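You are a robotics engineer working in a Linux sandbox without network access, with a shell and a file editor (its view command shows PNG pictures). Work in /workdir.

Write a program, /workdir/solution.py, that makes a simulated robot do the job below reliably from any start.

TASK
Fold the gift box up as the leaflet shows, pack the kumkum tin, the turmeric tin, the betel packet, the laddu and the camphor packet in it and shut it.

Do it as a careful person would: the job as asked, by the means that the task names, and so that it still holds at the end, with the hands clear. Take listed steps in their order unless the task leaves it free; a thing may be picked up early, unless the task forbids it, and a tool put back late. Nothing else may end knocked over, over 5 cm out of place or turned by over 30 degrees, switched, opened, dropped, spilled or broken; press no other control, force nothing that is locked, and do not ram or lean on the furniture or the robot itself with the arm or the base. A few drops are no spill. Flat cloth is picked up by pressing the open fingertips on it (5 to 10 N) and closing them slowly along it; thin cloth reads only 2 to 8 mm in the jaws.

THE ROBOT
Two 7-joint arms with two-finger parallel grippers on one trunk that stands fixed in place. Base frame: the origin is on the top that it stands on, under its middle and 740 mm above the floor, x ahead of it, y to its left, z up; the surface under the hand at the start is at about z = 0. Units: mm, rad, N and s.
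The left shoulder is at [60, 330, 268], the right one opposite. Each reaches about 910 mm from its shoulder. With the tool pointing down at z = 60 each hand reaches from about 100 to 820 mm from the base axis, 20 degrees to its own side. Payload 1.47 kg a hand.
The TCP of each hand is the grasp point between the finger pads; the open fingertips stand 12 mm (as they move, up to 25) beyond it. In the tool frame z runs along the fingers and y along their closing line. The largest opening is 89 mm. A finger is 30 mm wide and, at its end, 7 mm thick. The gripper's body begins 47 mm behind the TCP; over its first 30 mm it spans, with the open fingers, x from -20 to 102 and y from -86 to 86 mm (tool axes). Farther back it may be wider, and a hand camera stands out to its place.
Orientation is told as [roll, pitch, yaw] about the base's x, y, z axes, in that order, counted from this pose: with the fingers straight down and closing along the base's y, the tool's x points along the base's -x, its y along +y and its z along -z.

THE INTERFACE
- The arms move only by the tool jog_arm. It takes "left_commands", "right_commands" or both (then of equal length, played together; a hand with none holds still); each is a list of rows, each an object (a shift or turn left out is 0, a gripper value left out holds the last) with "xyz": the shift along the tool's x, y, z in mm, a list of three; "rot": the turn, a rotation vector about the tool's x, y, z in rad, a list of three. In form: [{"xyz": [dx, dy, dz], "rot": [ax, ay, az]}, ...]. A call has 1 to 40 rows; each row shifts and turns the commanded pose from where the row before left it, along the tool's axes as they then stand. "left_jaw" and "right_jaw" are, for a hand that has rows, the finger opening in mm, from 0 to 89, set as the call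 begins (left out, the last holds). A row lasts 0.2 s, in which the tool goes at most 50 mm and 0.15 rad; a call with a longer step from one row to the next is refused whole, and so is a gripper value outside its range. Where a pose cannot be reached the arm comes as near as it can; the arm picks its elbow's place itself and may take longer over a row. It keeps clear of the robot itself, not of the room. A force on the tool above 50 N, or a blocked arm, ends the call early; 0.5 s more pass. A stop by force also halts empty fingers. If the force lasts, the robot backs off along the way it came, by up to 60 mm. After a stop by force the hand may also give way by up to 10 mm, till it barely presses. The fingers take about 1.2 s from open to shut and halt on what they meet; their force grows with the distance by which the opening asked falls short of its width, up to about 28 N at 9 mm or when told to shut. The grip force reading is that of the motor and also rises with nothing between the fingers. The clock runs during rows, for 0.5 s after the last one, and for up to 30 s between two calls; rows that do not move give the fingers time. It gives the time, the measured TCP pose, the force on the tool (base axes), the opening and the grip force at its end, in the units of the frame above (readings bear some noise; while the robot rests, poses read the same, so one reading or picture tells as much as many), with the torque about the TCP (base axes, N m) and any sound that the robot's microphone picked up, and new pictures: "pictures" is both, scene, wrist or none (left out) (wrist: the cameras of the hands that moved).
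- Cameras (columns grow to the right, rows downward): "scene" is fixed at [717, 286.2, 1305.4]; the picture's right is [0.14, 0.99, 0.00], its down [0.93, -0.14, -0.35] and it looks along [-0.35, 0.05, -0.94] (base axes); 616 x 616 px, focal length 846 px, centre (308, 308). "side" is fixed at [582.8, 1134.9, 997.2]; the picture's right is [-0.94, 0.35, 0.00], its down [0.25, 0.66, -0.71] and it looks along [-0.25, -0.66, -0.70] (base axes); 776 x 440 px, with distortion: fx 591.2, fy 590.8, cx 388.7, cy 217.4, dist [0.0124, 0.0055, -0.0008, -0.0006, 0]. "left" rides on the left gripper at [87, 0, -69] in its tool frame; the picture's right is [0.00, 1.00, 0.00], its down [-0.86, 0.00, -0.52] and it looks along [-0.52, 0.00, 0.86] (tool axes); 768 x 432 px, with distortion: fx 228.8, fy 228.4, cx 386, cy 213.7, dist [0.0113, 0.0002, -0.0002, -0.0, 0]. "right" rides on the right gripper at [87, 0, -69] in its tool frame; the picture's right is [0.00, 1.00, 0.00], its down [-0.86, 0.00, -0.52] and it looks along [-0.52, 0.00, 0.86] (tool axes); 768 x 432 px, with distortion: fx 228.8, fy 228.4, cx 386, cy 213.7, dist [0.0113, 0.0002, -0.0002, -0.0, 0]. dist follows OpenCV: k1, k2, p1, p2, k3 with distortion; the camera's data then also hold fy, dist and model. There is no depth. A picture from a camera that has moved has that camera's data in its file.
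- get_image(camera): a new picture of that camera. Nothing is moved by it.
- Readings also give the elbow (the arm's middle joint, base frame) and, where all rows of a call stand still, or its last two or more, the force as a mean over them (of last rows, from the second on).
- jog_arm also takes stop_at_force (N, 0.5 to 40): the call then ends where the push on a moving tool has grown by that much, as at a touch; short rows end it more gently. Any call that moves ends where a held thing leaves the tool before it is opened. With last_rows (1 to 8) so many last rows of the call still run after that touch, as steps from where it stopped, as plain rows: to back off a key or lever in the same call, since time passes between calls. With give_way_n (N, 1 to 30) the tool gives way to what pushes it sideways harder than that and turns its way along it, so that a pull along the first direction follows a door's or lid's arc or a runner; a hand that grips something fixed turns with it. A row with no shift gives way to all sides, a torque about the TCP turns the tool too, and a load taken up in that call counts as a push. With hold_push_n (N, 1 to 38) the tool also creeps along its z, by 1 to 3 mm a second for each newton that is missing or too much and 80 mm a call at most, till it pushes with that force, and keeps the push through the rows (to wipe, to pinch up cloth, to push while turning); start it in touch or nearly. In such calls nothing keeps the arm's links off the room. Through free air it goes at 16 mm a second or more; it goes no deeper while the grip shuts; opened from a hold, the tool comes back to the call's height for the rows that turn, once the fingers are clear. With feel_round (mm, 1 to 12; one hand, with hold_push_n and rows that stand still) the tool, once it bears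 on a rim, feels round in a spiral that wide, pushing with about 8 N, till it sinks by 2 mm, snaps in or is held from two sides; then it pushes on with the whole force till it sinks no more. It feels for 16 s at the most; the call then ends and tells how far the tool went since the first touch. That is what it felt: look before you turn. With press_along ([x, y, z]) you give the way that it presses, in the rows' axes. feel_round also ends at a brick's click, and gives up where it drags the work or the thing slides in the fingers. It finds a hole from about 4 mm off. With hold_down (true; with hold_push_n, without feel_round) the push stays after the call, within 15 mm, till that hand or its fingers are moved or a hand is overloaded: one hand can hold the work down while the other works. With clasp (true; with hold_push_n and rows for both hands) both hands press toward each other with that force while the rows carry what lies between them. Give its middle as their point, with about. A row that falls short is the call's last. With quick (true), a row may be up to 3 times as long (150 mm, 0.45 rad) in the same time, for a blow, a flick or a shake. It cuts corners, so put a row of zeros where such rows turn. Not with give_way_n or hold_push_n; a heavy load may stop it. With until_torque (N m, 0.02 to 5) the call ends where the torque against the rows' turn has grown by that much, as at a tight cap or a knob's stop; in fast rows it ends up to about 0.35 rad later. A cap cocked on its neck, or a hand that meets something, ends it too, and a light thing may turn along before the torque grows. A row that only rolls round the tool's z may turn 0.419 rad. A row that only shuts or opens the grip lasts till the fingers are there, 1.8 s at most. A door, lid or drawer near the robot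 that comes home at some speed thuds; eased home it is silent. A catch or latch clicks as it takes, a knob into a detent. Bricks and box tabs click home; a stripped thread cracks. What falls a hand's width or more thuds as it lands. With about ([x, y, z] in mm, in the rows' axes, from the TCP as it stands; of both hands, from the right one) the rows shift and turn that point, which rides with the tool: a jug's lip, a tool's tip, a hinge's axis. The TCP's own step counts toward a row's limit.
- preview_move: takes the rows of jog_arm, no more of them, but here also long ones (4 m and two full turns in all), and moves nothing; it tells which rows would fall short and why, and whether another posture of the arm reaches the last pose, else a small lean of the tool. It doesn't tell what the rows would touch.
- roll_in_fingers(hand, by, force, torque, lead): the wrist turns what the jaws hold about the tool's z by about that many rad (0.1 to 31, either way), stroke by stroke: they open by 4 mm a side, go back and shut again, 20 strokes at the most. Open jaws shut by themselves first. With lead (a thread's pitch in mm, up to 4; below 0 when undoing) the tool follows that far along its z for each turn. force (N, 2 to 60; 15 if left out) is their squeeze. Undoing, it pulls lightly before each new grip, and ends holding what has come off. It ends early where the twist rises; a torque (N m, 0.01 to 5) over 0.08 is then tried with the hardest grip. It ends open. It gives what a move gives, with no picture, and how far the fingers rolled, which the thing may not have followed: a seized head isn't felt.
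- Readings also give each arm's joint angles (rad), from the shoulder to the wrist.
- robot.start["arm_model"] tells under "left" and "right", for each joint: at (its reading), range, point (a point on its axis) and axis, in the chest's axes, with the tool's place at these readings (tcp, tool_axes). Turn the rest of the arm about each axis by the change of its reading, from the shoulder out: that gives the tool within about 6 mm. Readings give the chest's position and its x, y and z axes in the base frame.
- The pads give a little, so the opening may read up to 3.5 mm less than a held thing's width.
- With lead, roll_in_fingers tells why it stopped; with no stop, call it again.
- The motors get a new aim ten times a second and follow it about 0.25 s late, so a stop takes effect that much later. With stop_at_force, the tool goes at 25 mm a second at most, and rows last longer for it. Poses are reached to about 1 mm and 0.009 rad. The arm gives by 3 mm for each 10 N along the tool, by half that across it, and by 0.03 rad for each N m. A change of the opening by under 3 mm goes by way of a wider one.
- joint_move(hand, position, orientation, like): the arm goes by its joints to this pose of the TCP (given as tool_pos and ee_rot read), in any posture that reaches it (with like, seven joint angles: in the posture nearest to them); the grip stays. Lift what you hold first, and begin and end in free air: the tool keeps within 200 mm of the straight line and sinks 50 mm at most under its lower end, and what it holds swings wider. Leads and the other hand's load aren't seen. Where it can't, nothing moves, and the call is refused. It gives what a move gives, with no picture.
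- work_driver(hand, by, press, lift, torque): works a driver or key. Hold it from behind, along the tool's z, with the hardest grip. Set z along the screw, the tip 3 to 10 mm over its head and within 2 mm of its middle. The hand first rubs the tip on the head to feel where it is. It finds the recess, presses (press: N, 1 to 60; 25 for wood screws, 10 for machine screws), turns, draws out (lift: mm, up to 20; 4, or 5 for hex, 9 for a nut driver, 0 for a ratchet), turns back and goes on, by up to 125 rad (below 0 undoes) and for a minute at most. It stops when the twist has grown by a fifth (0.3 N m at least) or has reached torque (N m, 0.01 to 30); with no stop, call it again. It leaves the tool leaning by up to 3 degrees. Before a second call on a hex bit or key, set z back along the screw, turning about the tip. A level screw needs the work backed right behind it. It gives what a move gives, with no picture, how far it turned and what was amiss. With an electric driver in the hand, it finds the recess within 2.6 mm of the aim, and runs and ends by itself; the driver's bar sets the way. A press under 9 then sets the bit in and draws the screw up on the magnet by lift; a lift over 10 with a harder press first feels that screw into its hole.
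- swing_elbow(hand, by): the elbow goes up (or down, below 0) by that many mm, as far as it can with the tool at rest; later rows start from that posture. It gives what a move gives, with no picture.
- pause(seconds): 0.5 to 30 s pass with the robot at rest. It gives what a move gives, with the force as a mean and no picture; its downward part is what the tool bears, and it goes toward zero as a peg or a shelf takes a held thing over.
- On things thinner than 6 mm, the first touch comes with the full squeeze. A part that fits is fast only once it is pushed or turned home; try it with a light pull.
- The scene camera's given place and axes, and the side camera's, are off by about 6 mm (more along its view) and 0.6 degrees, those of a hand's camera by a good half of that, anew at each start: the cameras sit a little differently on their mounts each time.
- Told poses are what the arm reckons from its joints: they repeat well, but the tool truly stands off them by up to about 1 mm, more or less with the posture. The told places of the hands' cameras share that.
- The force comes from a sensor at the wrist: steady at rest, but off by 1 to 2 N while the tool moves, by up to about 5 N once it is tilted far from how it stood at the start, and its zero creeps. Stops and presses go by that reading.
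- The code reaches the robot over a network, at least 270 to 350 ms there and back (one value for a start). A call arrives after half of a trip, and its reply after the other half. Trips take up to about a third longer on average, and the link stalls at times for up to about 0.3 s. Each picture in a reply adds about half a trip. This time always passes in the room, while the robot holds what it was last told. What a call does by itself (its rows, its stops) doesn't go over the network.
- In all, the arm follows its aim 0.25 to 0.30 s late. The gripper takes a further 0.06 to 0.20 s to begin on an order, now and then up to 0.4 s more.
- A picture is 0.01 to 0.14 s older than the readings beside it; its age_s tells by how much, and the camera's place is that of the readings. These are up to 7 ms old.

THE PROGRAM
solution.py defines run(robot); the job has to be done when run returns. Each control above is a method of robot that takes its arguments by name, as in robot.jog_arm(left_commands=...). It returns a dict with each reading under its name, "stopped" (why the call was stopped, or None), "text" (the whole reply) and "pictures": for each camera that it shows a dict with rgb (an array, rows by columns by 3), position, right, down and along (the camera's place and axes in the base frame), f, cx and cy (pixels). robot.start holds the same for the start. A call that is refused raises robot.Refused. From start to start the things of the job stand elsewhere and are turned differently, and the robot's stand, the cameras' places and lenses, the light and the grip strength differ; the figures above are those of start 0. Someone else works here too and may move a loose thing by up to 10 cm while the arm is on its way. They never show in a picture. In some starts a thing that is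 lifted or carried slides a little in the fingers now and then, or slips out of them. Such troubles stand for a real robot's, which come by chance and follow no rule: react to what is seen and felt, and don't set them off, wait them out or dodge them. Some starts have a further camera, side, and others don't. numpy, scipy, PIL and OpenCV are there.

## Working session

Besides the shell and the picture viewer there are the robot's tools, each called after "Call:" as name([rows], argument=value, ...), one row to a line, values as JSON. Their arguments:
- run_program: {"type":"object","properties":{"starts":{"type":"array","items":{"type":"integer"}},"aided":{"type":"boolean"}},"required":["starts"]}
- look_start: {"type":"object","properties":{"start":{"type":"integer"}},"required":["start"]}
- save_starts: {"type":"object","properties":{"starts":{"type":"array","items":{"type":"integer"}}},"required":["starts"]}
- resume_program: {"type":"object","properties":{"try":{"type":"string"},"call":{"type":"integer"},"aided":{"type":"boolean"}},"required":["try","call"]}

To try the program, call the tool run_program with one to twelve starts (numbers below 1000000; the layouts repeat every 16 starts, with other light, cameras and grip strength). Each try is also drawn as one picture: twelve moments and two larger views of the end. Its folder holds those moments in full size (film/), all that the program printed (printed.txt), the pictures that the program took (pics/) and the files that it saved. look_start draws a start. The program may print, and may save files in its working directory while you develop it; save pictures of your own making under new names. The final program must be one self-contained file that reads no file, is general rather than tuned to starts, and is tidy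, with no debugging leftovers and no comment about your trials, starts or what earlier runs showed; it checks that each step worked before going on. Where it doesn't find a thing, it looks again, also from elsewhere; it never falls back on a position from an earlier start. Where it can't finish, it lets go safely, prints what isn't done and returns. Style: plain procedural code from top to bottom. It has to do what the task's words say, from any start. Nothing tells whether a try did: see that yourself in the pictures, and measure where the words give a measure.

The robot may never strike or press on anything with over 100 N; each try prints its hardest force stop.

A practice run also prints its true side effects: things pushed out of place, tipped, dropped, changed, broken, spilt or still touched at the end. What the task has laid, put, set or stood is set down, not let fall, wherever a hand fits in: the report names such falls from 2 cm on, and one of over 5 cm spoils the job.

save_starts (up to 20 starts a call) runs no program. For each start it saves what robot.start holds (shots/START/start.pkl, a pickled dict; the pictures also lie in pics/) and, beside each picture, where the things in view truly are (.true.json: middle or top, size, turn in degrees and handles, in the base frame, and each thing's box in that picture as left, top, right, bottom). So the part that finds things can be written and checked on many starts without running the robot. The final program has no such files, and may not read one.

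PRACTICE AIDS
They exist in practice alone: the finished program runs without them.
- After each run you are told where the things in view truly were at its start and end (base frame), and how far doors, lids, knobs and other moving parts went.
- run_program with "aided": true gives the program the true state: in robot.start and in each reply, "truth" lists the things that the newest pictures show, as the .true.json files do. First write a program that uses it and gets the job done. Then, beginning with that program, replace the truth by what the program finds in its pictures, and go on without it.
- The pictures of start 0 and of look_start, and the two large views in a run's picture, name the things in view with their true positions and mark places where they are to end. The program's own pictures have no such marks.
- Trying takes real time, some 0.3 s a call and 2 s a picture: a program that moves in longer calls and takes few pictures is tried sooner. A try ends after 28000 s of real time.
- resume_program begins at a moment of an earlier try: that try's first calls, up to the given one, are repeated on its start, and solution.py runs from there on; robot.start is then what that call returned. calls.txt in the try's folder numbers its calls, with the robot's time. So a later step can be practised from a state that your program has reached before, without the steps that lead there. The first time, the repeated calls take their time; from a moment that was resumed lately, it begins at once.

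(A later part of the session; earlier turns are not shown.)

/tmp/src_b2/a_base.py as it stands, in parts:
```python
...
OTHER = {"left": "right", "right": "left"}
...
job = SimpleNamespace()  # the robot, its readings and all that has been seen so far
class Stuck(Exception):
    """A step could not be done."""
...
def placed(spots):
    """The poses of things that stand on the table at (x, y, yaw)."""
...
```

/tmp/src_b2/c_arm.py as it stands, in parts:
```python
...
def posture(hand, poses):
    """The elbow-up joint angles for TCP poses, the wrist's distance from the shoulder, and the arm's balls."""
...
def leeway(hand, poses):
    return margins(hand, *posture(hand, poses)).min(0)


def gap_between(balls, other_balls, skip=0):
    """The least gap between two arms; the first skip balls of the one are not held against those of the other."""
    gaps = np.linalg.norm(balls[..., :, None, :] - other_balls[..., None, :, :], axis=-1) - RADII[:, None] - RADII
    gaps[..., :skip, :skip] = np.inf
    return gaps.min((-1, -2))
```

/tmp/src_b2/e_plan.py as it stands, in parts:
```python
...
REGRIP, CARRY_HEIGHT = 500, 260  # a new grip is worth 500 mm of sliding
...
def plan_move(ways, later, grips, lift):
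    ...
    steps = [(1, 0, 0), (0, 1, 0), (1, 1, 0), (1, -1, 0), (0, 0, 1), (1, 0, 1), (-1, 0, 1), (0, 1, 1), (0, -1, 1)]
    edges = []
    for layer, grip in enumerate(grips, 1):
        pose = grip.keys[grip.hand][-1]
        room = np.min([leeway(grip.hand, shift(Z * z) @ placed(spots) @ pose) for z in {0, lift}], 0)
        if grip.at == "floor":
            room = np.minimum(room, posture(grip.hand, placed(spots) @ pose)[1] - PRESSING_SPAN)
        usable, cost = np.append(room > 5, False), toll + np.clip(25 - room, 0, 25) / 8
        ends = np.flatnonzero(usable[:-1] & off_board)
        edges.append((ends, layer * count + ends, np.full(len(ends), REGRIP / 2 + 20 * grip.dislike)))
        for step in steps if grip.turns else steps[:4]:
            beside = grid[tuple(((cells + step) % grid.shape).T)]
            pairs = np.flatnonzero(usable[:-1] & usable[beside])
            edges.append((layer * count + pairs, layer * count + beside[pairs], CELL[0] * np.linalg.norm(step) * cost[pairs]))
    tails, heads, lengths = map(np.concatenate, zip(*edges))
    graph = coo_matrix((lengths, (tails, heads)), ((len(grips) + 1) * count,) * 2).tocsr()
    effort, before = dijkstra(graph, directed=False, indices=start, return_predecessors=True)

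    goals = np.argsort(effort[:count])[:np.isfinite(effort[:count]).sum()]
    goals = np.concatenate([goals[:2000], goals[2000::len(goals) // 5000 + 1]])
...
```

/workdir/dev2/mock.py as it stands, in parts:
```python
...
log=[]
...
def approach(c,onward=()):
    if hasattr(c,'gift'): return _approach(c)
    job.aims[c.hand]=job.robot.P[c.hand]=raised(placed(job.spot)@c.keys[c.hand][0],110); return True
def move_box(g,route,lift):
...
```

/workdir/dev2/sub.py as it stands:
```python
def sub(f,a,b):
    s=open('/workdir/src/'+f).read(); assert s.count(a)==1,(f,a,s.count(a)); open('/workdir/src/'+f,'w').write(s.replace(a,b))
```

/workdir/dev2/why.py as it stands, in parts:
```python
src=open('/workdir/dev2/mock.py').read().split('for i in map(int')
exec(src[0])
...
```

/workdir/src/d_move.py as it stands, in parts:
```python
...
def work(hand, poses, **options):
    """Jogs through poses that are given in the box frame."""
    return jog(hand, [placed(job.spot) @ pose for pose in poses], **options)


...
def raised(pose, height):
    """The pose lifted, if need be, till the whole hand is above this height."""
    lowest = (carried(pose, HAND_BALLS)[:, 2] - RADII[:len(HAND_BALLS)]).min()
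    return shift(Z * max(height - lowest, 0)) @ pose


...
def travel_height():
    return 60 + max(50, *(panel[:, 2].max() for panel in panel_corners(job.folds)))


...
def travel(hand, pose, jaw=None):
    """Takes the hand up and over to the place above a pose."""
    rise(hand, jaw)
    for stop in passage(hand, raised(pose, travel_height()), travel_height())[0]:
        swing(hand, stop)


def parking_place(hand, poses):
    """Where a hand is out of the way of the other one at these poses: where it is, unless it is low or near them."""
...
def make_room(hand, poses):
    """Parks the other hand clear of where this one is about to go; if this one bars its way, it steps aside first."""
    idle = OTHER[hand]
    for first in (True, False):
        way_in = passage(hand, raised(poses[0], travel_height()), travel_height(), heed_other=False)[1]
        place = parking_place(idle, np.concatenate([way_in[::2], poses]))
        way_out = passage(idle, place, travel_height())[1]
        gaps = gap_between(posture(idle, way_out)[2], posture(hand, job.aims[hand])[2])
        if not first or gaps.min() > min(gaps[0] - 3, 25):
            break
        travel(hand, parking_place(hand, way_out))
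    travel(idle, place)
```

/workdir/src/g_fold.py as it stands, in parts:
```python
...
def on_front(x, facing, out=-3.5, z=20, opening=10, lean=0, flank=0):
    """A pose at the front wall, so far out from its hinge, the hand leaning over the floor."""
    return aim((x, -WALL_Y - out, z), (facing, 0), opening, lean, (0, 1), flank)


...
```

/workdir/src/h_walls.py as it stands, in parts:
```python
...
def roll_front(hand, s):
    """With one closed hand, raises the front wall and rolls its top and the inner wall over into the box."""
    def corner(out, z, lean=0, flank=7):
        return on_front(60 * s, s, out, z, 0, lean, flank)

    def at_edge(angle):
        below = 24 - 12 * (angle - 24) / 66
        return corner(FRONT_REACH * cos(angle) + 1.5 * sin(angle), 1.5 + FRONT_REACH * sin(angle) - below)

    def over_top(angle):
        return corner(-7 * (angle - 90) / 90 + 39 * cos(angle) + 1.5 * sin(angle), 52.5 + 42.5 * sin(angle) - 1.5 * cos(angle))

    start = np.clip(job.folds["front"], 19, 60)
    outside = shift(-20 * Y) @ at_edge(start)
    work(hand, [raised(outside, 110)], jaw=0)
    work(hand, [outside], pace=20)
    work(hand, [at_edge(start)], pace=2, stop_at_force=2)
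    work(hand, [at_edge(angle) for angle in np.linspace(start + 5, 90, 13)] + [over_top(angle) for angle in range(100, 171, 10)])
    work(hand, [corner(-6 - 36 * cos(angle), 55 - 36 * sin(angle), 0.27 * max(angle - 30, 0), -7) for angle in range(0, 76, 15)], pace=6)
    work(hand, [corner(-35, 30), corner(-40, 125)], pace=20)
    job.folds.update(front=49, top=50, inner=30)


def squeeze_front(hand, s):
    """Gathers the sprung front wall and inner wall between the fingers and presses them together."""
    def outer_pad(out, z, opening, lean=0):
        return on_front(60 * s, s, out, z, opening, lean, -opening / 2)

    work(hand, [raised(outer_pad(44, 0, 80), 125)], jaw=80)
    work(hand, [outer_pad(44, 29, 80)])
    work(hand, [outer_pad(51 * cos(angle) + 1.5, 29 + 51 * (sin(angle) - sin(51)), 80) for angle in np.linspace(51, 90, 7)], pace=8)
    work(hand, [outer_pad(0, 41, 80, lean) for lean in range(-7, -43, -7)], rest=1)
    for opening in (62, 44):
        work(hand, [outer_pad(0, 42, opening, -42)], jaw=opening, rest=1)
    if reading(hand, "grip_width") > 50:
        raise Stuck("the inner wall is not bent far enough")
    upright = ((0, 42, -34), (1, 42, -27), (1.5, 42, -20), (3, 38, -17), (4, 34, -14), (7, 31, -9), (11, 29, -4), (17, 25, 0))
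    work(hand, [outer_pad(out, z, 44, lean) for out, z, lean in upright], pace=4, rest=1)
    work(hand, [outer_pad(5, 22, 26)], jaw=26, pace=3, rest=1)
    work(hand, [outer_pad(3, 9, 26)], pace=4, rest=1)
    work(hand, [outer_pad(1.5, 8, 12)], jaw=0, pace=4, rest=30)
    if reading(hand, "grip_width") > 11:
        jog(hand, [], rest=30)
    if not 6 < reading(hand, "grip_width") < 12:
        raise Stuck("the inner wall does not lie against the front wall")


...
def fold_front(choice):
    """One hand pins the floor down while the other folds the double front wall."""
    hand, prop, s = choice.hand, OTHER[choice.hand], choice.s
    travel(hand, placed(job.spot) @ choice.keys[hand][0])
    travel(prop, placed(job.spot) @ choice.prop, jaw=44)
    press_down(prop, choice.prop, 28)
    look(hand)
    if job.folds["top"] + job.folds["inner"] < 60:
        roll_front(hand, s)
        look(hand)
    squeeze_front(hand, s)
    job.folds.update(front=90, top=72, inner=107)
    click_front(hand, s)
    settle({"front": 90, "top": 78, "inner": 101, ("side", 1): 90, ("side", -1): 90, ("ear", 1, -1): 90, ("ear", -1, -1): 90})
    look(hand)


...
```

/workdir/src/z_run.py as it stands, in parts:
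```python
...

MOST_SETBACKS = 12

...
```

View /tmp/v.png

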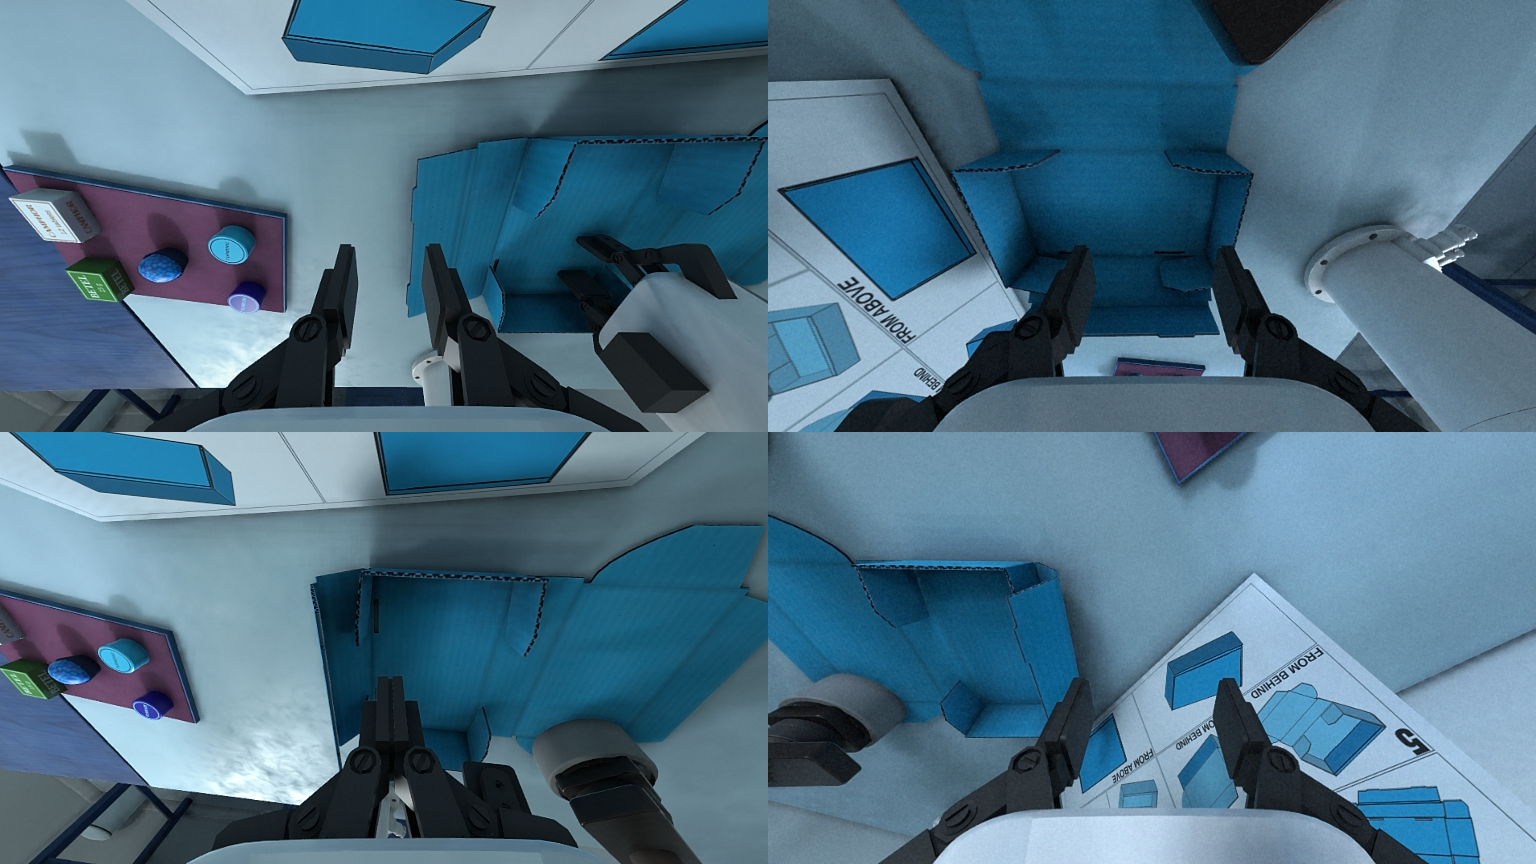

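```bash
cd /workdir; cat > /tmp/e.py <<'E'
exec(open('dev2/sub.py').read())
sub('h_walls.py','''    """Gathers the sprung front wall and inner wall between the fingers and presses them together."""
    def outer_pad(out, z, opening, lean=0):
        return on_front(60 * s, s, out, z, opening, lean, -opening / 2)

''','''    """Gathers the sprung front wall and inner wall between the fingers and presses them together."""
    def outer_pad(out, z, opening, lean=0):
        return on_front(60 * s, s, out, z, opening, lean, -opening / 2)

    slant = -np.interp(job.folds["top"] + job.folds["inner"], (62, 76), (52, 42))  # takes the inner finger over the inner wall's edge
''')
sub('h_walls.py','''    work(hand, [outer_pad(0, 41, 80, lean) for lean in range(-7, -43, -7)], rest=1)
    for opening in (62, 44):
        work(hand, [outer_pad(0, 42, opening, -42)], jaw=opening, rest=1)
''','''    work(hand, [outer_pad(0, 42, 80, lean) for lean in np.linspace(-7, slant, 7)], rest=1)
    for opening in (62, 44):
        work(hand, [outer_pad(0, 43.5, opening, slant)], jaw=opening, rest=1)
''')
sub('h_walls.py','''    upright = ((0, 42, -34),''','''    upright = ((0, 42, -42), (0, 42, -34),''')
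sub('h_walls.py','''for angle in range(0, 76, 15)], pace=6)''','''for angle in range(0, 76, 15)], pace=6, rest=5)''')
sub('h_walls.py','''"top": 78, "inner": 101''','''"top": 84, "inner": 95''')
sub('h_walls.py','''    if job.folds["top"] + job.folds["inner"] < 60:''','''    if job.folds["top"] + job.folds["inner"] < 50:''')
sub('z_run.py','MOST_SETBACKS = 12','MOST_SETBACKS = 16')
sub('e_plan.py','''        ends = np.flatnonzero(usable[:-1] & off_board)
        edges.append((ends, layer * count + ends, np.full(len(ends), REGRIP / 2 + 20 * grip.dislike)))
''','''        ends = np.flatnonzero(usable[:-1] & off_board)
        room_above = np.minimum(room[ends], leeway(grip.hand, placed(spots[ends]) @ raised(pose, travel_height())))
        edges.append((ends, layer * count + ends, REGRIP / 2 + 20 * grip.dislike + 15 * np.clip(20 - room_above, 0, 60)))
''')
sub('d_move.py','''        travel(hand, parking_place(hand, way_out))
    travel(idle, place)
''','''        travel(hand, parking_place(hand, way_out))
    if gap_between(posture(idle, place)[2], posture(hand, poses)[2]).min() < -15:
        raise Stuck(f"the {idle} arm cannot get out of the way")
    travel(idle, place)
''')
s=open('dev2/mock.py').read()
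s=s.replace('''    job.aims[c.hand]=job.robot.P[c.hand]=raised(placed(job.spot)@c.keys[c.hand][0],110); return True''','''    keys=placed(job.spot)@c.keys[c.hand]; job.way=c; P=np.array([*keys,*onward]); make_room(c.hand,P); travel(c.hand,keys[0])
    idle=OTHER[c.hand]; g=gap_between(posture(idle,job.aims[idle])[2],posture(c.hand,P)[2]).min(); l=leeway(idle,job.aims[idle])
    if g<30 or l<5 or job.aims[idle][2,3]>400: log.append('[P z%.0f g%.0f l%.0f]'%(job.aims[idle][2,3],g,l))
    if len(onward): job.aims[c.hand]=job.robot.P[c.hand]=raised(onward[-1],110)
    return True''').replace("[:900]","[:1300]")
open('dev2/mock.py','w').write(s)
E
python3 /tmp/e.py; grep -n "def squeeze_front" -A8 src/*.py | head -3; (OMP_NUM_THREADS=1 python3 dev2/mock.py 10 3 6 0 4 2 5 9 > /tmp/m1.txt 2>&1 &  OMP_NUM_THREADS=1 python3 dev2/mock.py 1 8 12 13 7 11 14 15 > /tmp/m2.txt 2>&1 & ) ; cat src/i_pack.py; sed -n 40,160p src/b_vision.py
```

```text
src/h_walls.py:71:def squeeze_front(hand, s):
src/h_walls.py-72-    """Gathers the sprung front wall and inner wall between the fingers and presses them together."""
src/h_walls.py-73-    def outer_pad(out, z, opening, lean=0):
# ---------------------------------------------------------------- packing the gifts

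SEEN = 0.5  # the score from which a gift counts as seen
GRIP_HEIGHT, OVER_WALLS = 4, 70  # of the fingertips: above a gift's foot, and above the table while carrying


def spot_gift(pictures, gift, near, reach):
    """Notes where the pictures show a gift, and tells whether they do."""
    spot, score = find_gift(pictures, gift, near, reach)
    job.gifts.pop(gift, None)
    if score > SEEN:
        job.gifts[gift] = spot
    return score > SEEN


def seek(gift):
    """Looks for the gifts from above the board, then from other places, till this one is seen."""
    board, box = job.board[:3, 3], placed(job.spot)[:3, 3]
    for hand, part in [(hand, part) for part in (0, 1, 0.5) for hand in sorted(HANDS, key=lambda hand: np.linalg.norm(BASE[hand] - board))]:
        if not overlook(hand, board + part * (box - board)):
            continue
        pictures = [take("scene"), take(hand)]
        spot, score = find_board(pictures)
        if score > 1.2:
            note_board(spot)
        for other in GIFTS:
            if other not in job.packed:
                spot_gift(pictures, other, job.board[:3, 3], 130)
        if gift in job.gifts or spot_gift(pictures, gift, (board + box) / 2, np.linalg.norm(board - box) / 2 + 250):
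            return
    raise Stuck(f"the {gift} cannot be found")


def finger_room(poses, opening, gift):
    """The gap that a hand keeps from the box and the other gifts as it comes down to each pose."""
    points = [box_rims(np.array([*job.spot, *(job.folds[name] for name in HINGES)]))[0]]
    points += [carried(gift_poses(spot[None])[0], gift_outline(other) + 18 * Z) for other, spot in job.gifts.items() if other != gift]
    points = np.concatenate(points)
    points = points[(points[:, 2] > 10) & (np.linalg.norm(points[:, :2] - job.gifts[gift][:2], axis=1) < 200)]
    fingers = [(x, s * (opening / 2 + 4 + max(-z, 0) / 2), z) for x in (-10, 0, 10) for s in BOTH for z in (16, 4, -8, -20)]
    balls, radii = np.concatenate([fingers, HAND_BALLS[1:4]]), np.append([5] * len(fingers), RADII[1:4])
    return np.min([(np.linalg.norm(carried(shift(z * Z) @ poses, balls)[:, :, None] - points, axis=-1) - radii[:, None]).min((1, 2), initial=99)
                   for z in (0, 25, 50)], 0)


def best_grip(hand, gift):
    """The best grip that a hand has on a gift: its pose, the gift's measures between and along the fingers, and its leeway."""
    (length, width, _), frame = GIFTS[gift][0], gift_poses(job.gifts[gift][None])[0]
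    yaws, leans = lattice(range(0, 360, 90 if "packet" in gift else 15), (0, 10, -10, 20, -20, 30, -30)).T
    spans = np.where(yaws % 180 == 90, width, length)
    poses = np.array([frame @ turn(Z, yaw) @ aim((0, 0, GRIP_HEIGHT + 13 * abs(sin(lean))), (0, 1), span, lean, (0, 1))
                      for yaw, lean, span in zip(yaws, leans, spans)])
    rooms = np.min([leeway(hand, poses), leeway(hand, shift(OVER_WALLS * Z) @ poses), ENOUGH + 2 * finger_room(poses, length + 12, gift)], 0)
    effort = np.abs(posture(hand, poses)[0][:, 6] - posture(hand, job.aims[hand])[0][6]) / 30
    best = np.argmax(np.minimum(rooms, 25) + np.minimum(rooms, ENOUGH) - 0.8 * np.abs(leans) - (length - spans) - effort)
    return SimpleNamespace(pose=poses[best], span=spans[best], depth=length + width - spans[best], room=rooms[best])


def in_place(gift, facing, span, depth):
    """The hand as it sets a gift into its place in the box, the fingers closing along the box."""
    x, front = GIFTS[gift][2]
    return aim((x, front + depth / 2, CARD + GRIP_HEIGHT), (0, facing), span)


def pack_ways(gift):
    grips = {hand: best_grip(hand, gift) for hand in HANDS}
    best = min(max(grip.room for grip in grips.values()), ENOUGH + 10)
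    return [way(hand, [in_place(gift, facing, grip.span, grip.depth)], dislike=2 * max(best - grip.room, 0), gift=gift, facing=facing)
            for hand, grip in grips.items() for facing in BOTH if grip.room > best - 20]


def reach_gift(hand, gift, end):
    """Brings the open hand down round a gift, after a close look at whether it is still there, and gives the grip."""
    grip = best_grip(hand, gift)
    for _ in range(4):
        hover = shift(OVER_WALLS * Z) @ grip.pose
        make_room(hand, [grip.pose, *sweep(hand, hover, raised(end, OVER_WALLS))])
        travel(hand, hover)
        jog(hand, [hover], jaw=grip.span + 16)
        if not spot_gift([take("scene"), take(hand)], gift, job.gifts[gift], 130):
            raise Stuck(f"the {gift} is no longer there")
        grip = best_grip(hand, gift)
        if grip.room < TOO_TIGHT:
            raise Stuck(f"the {hand} hand cannot get at the {gift}")
        offset, rotation = map(np.linalg.norm, difference(hover, shift(OVER_WALLS * Z) @ grip.pose))
        if offset < 20 and rotation < 0.6:
            jog(hand, [shift(40 * Z) @ grip.pose], jaw=grip.span + 12, pace=20, rest=1)
            if not lower(hand, grip.pose):
                raise Stuck(f"the fingers met something above the {gift}")
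            return grip
    raise Stuck(f"the {gift} does not keep still")


def lower(hand, pose, holding=False):
    """Goes down to a pose, stopping at a touch, and tells whether it came near it."""
    if jog(hand, [pose], pace=4, stop_at_force=4, holding=holding)["stopped"]:
        jog(hand, [shift(3 * Z) @ job.aims[hand]], holding=holding)
    return measured(hand)[2, 3] < pose[2, 3] + 11


def take_gently(hand, gift, span):
    """Shuts the jaws step by step till they hold a gift with the force that it bears."""
    force, opening = GIFTS[gift][1], span + 4 - GIFTS[gift][1] / 2
    while opening > span - 12 - force / 3:
        jog(hand, [], jaw=opening, rest=3)
        lack = force - reading(hand, "gripper_force")
        if lack < force / 4:
            return
        opening -= lack / 3.3
    raise Stuck(f"the {hand} hand missed the {gift}")


def holds(hand):
    return reading(hand, "gripper_force") > 1.5 and reading(hand, "grip_width") > 12


def carry(hand, end):
    """Takes a gift to the place above a pose: just over the walls or, where the lid is in the way, over that."""
    droop = 45 * np.linalg.norm(job.aims[hand][:2, 2] - end[:2, 2])  # a gift that is righted in the air hangs lower
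    for height in (OVER_WALLS + droop, travel_height()):
        path = passage(hand, raised(end, height), height)[1]
        if not within(placed(job.spot) @ shift(175 * Y), path[:, :3, 3], 200, 125).any():
            break
    jog(hand, path, pace=35, holding=True)


def set_down(hand, pose):
    """Lowers a gift till it stands, and lets go of it."""
    jog(hand, [raised(pose, OVER_WALLS - 8)], pace=20, holding=True)
    if not lower(hand, shift(9 * Z) @ pose, holding=True):
        raise Stuck("something is in the way of a gift")
    jog(hand, [shift(-2 * Z) @ pose], pace=0.8, stop_at_force=1.5, holding=True)
    if not holds(hand):
        raise Stuck("a gift slipped before it stood")
    jog(hand, [], jaw=reading(hand, "grip_width") + 8, rest=2)
    jog(hand, [shift(30 * Z) @ job.aims[hand]], pace=10)
    rise(hand)


def pack_gift(choice):
    """Takes a gift from where it is and stands it in its place in the box; failing that, back where it was."""
    hand, gift = choice.hand, choice.gift
    grip = reach_gift(hand, gift, placed(job.spot) @ choice.keys[hand][0])
    place = in_place(gift, choice.facing, grip.span, grip.depth)
    del job.gifts[gift]
    take_gently(hand, gift, grip.span)
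    try:
        carry(hand, placed(job.spot) @ place)
        if not box_in_place(hand):
            raise Stuck("the box has been moved")
        set_down(hand, placed(job.spot) @ place)
    except Stuck:
        jog(hand, [], rest=2)
        if holds(hand):
            carry(hand, grip.pose)
            set_down(hand, grip.pose)
        raise
    job.packed.append(gift)
    job.gifts[gift] = np.array([*(placed(job.spot) @ place)[:2, 3], job.spot[2] + 90 * (grip.span < grip.depth)])



def unproject(picture, pixels, z):
    """The points at height z that these pixels show."""
    position, axes = camera(picture)
    flat = (np.asarray(pixels, float) - (picture["cx"], picture["cy"])) / (picture["f"], picture.get("fy", picture["f"]))
    flat = flat / lens(picture, flat / lens(picture, flat))
    rays = flat @ axes[:, :2].T + axes[:, 2]
    return position + rays * ((z - position[2]) / np.minimum(rays[..., 2], -1e-3))[..., None]


def sample(image, pixels, outside=0.0):
    """The image's values at an n x m x 2 array of pixels."""
    parts = [cv2.remap(image, np.clip(part, -9, 9999).astype(np.float32), None, cv2.INTER_LINEAR, borderValue=outside)
             for part in np.array_split(pixels, len(pixels) // 30000 + 1)]
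    return np.concatenate(parts)


def blobs(mask, least):
    """The middles of a mask's patches, largest first."""
    _, _, stats, middles = cv2.connectedComponentsWithStats(mask.astype(np.uint8))
    areas = stats[1:, cv2.CC_STAT_AREA]
    return middles[1:][[k for k in np.argsort(-areas) if areas[k] >= least]]


def best_spot(merit, spots, steps):
    """The spot (x, y, yaw) of the highest merit, searched among spots and then about the best in finer steps."""
    for step in steps:
        spots = (spots[np.argsort(-merit(spots))[:4], None] + lattice(*[range(-2, 3)] * 3) * step).reshape(-1, 3)
    merits = merit(spots)
    return spots[merits.argmax()], merits.max()


def match(pictures, images, inside, outside, spots, steps):
    """The spot where the images are set at a thing's inside points and clear at its outside points; each scores up to 1."""
    def merit(spots):
        return sum(sign * sample(image, project(picture, carried(placed(spots), points))).mean(1)
                   for picture, image in zip(pictures, images) for sign, points in ((1, inside), (-1, outside)))

    return best_spot(merit, spots, steps)


# ---------------------------------------------------------------- finding the box

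def outlines(picture, spot, folds, mounts=None):
    """The mask of where the box would be in a picture."""
    mask = np.zeros(picture["yellow"].shape, np.float32)
    for panel in panel_corners(folds):
        outline = project(picture, carried(placed(spot), panel), mounts)
        cv2.fillPoly(mask, [np.int32(np.clip(outline, -9999, 9999) * 8)], 1, shift=3)
    return mask


def evidence(picture):
    """How much each pixel speaks for or against card; the dark ones and those behind an arm tell nothing."""
    against = np.float32(picture["light"] > 40)
    for balls in picture["arms"]:
        depths = (balls - picture["position"]) @ picture["along"]
        pixels = np.int32(np.clip(project(picture, balls), -9999, 9999)).tolist()
        for k in np.flatnonzero(np.minimum(depths[:-1], depths[1:]) > 100):
            cv2.line(against, pixels[k], pixels[k + 1], 0, int(2.2 * RADII[k] * picture["f"] / depths[k]) + 1)
    return np.where(picture["yellow"] > 0.55, 1, -0.6 * against)


def search_box(pictures, folds, near=None):
    """A rough spot of the box, searched near a spot or else about the largest yellow patches."""
    images = [(picture["yellow"] > 0.55).astype(np.float32) for picture in pictures]
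    corners = panel_corners(folds)
    inside = np.concatenate([0.8 * panel + 0.2 * panel.mean(0) for panel in corners] + [[panel.mean(0) for panel in corners]])
    shadow = np.zeros((700, 700), np.uint8)
    for panel in corners:
        cv2.fillPoly(shadow, [np.int32(panel[:, :2] + 350)], 1)
    border = cv2.findContours(cv2.dilate(shadow, np.ones((33, 33))), cv2.RETR_EXTERNAL, cv2.CHAIN_APPROX_NONE)[0][0]
    outside = np.pad(border[::28, 0] - 350.0, ((0, 0), (0, 1)))
    if near is None:
        middles = np.concatenate([unproject(picture, blobs(image, 1000)[:2], 20) for picture, image in zip(pictures, images)])
        spots = middles[:, None] * (1, 1, 0) + lattice(range(-140, 141, 20), range(-140, 141, 20), range(0, 360, 10))
        spots = np.unique(np.round(spots.reshape(-1, 3) / (20, 20, 10)), axis=0) * (20, 20, 10)
    else:
        spots = near + lattice(range(-120, 121, 15), range(-120, 121, 15), range(-35, 36, 7))
    return match(pictures, images, inside, outside, spots, [(7, 7, 3), (2, 2, 1)])[0] if len(spots) else None


def box_rims(state):
    """The rims of all panels in the base frame: points, points 1 mm along, and points on the card's face."""
    poses = panel_poses(dict(zip(HINGES, state[3:])))
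    rims = [[carried(poses[name], points + offset) for offset in (0, along, Z * CARD / 2)]
            for name, (points, along) in RIMS.items()]
    return carried(placed(state[:3]), np.concatenate(rims, 1))


def box_edges(picture, state, mounts, reach):
    """Follows the box's expected silhouette and finds the yellow edge within reach pixels of it.

    Gives the rim points found, their outward normals, where along these they belong, and at how many points
    the yellow goes on beyond the silhouette.
    """
    pixels, ahead, face = project(picture, box_rims(state), mounts)
    normals = unit(ahead - pixels)[:, ::-1] * (1, -1)
    covered = outlines(picture, state[:3], dict(zip(HINGES, state[3:])), mounts)
    beside = sample(covered, pixels[:, None] + normals[:, None] * [[-7], [-3], [3], [7]], 0.5)
    outward = np.sign(beside[:, :2].sum(1) - beside[:, 2:].sum(1))
    sought = np.flatnonzero(np.abs(beside[:, :2].sum(1) - beside[:, 2:].sum(1)) > 1.9)
    if len(sought) == 0:
        return sought, np.zeros((0, 2)), np.zeros(0), 0
    normals = (normals * outward[:, None])[sought]
    thickness = np.abs(dot((face - pixels)[sought], normals))
    steps = np.arange(-reach - 3, reach + 4)
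    lines = pixels[sought, None] + normals[:, None] * (thickness[:, None] + steps)[..., None]
    yellow = np.clip(sample(picture["yellow"], lines), 0.1, 0.8)
    drop = yellow[:, :-6] + yellow[:, 1:-5] - yellow[:, 5:-1] - yellow[:, 6:]
    best = (drop - 0.01 * np.abs(steps[3:-3])).argmax(1)
    window = np.take_along_axis(yellow, best[:, None] + np.arange(7), 1)
    inner, outer = window[:, 0], window[:, 6]
    edge = steps[best] + ((window[:, 1:6] - outer[:, None]).sum(1) / np.maximum(inner - outer, 0.1)) + 0.5
    lit = np.take_along_axis(sample(picture["light"], lines), best[:, None] + 6, 1)[:, 0] > 32
    found = (inner > 0.55) & (inner - outer > 0.3) & lit
    goals = dot(pixels[sought], normals) + edge
    return sought[found], normals[found], goals[found], np.sum(yellow[:, reach + 6] > 0.55)


def fit_box(pictures, spot, folds):
```

```bash
cd /workdir; cat /tmp/m1.txt | cut -c1-260 | tail -60; echo ------; cat /tmp/m2.txt | cut -c1-260 | tail -60; ps aux | grep mock | head
```

```text
------
agent    15935  0.0  0.0   4320  2696 ?        S    06:23   0:00 grep mock
```

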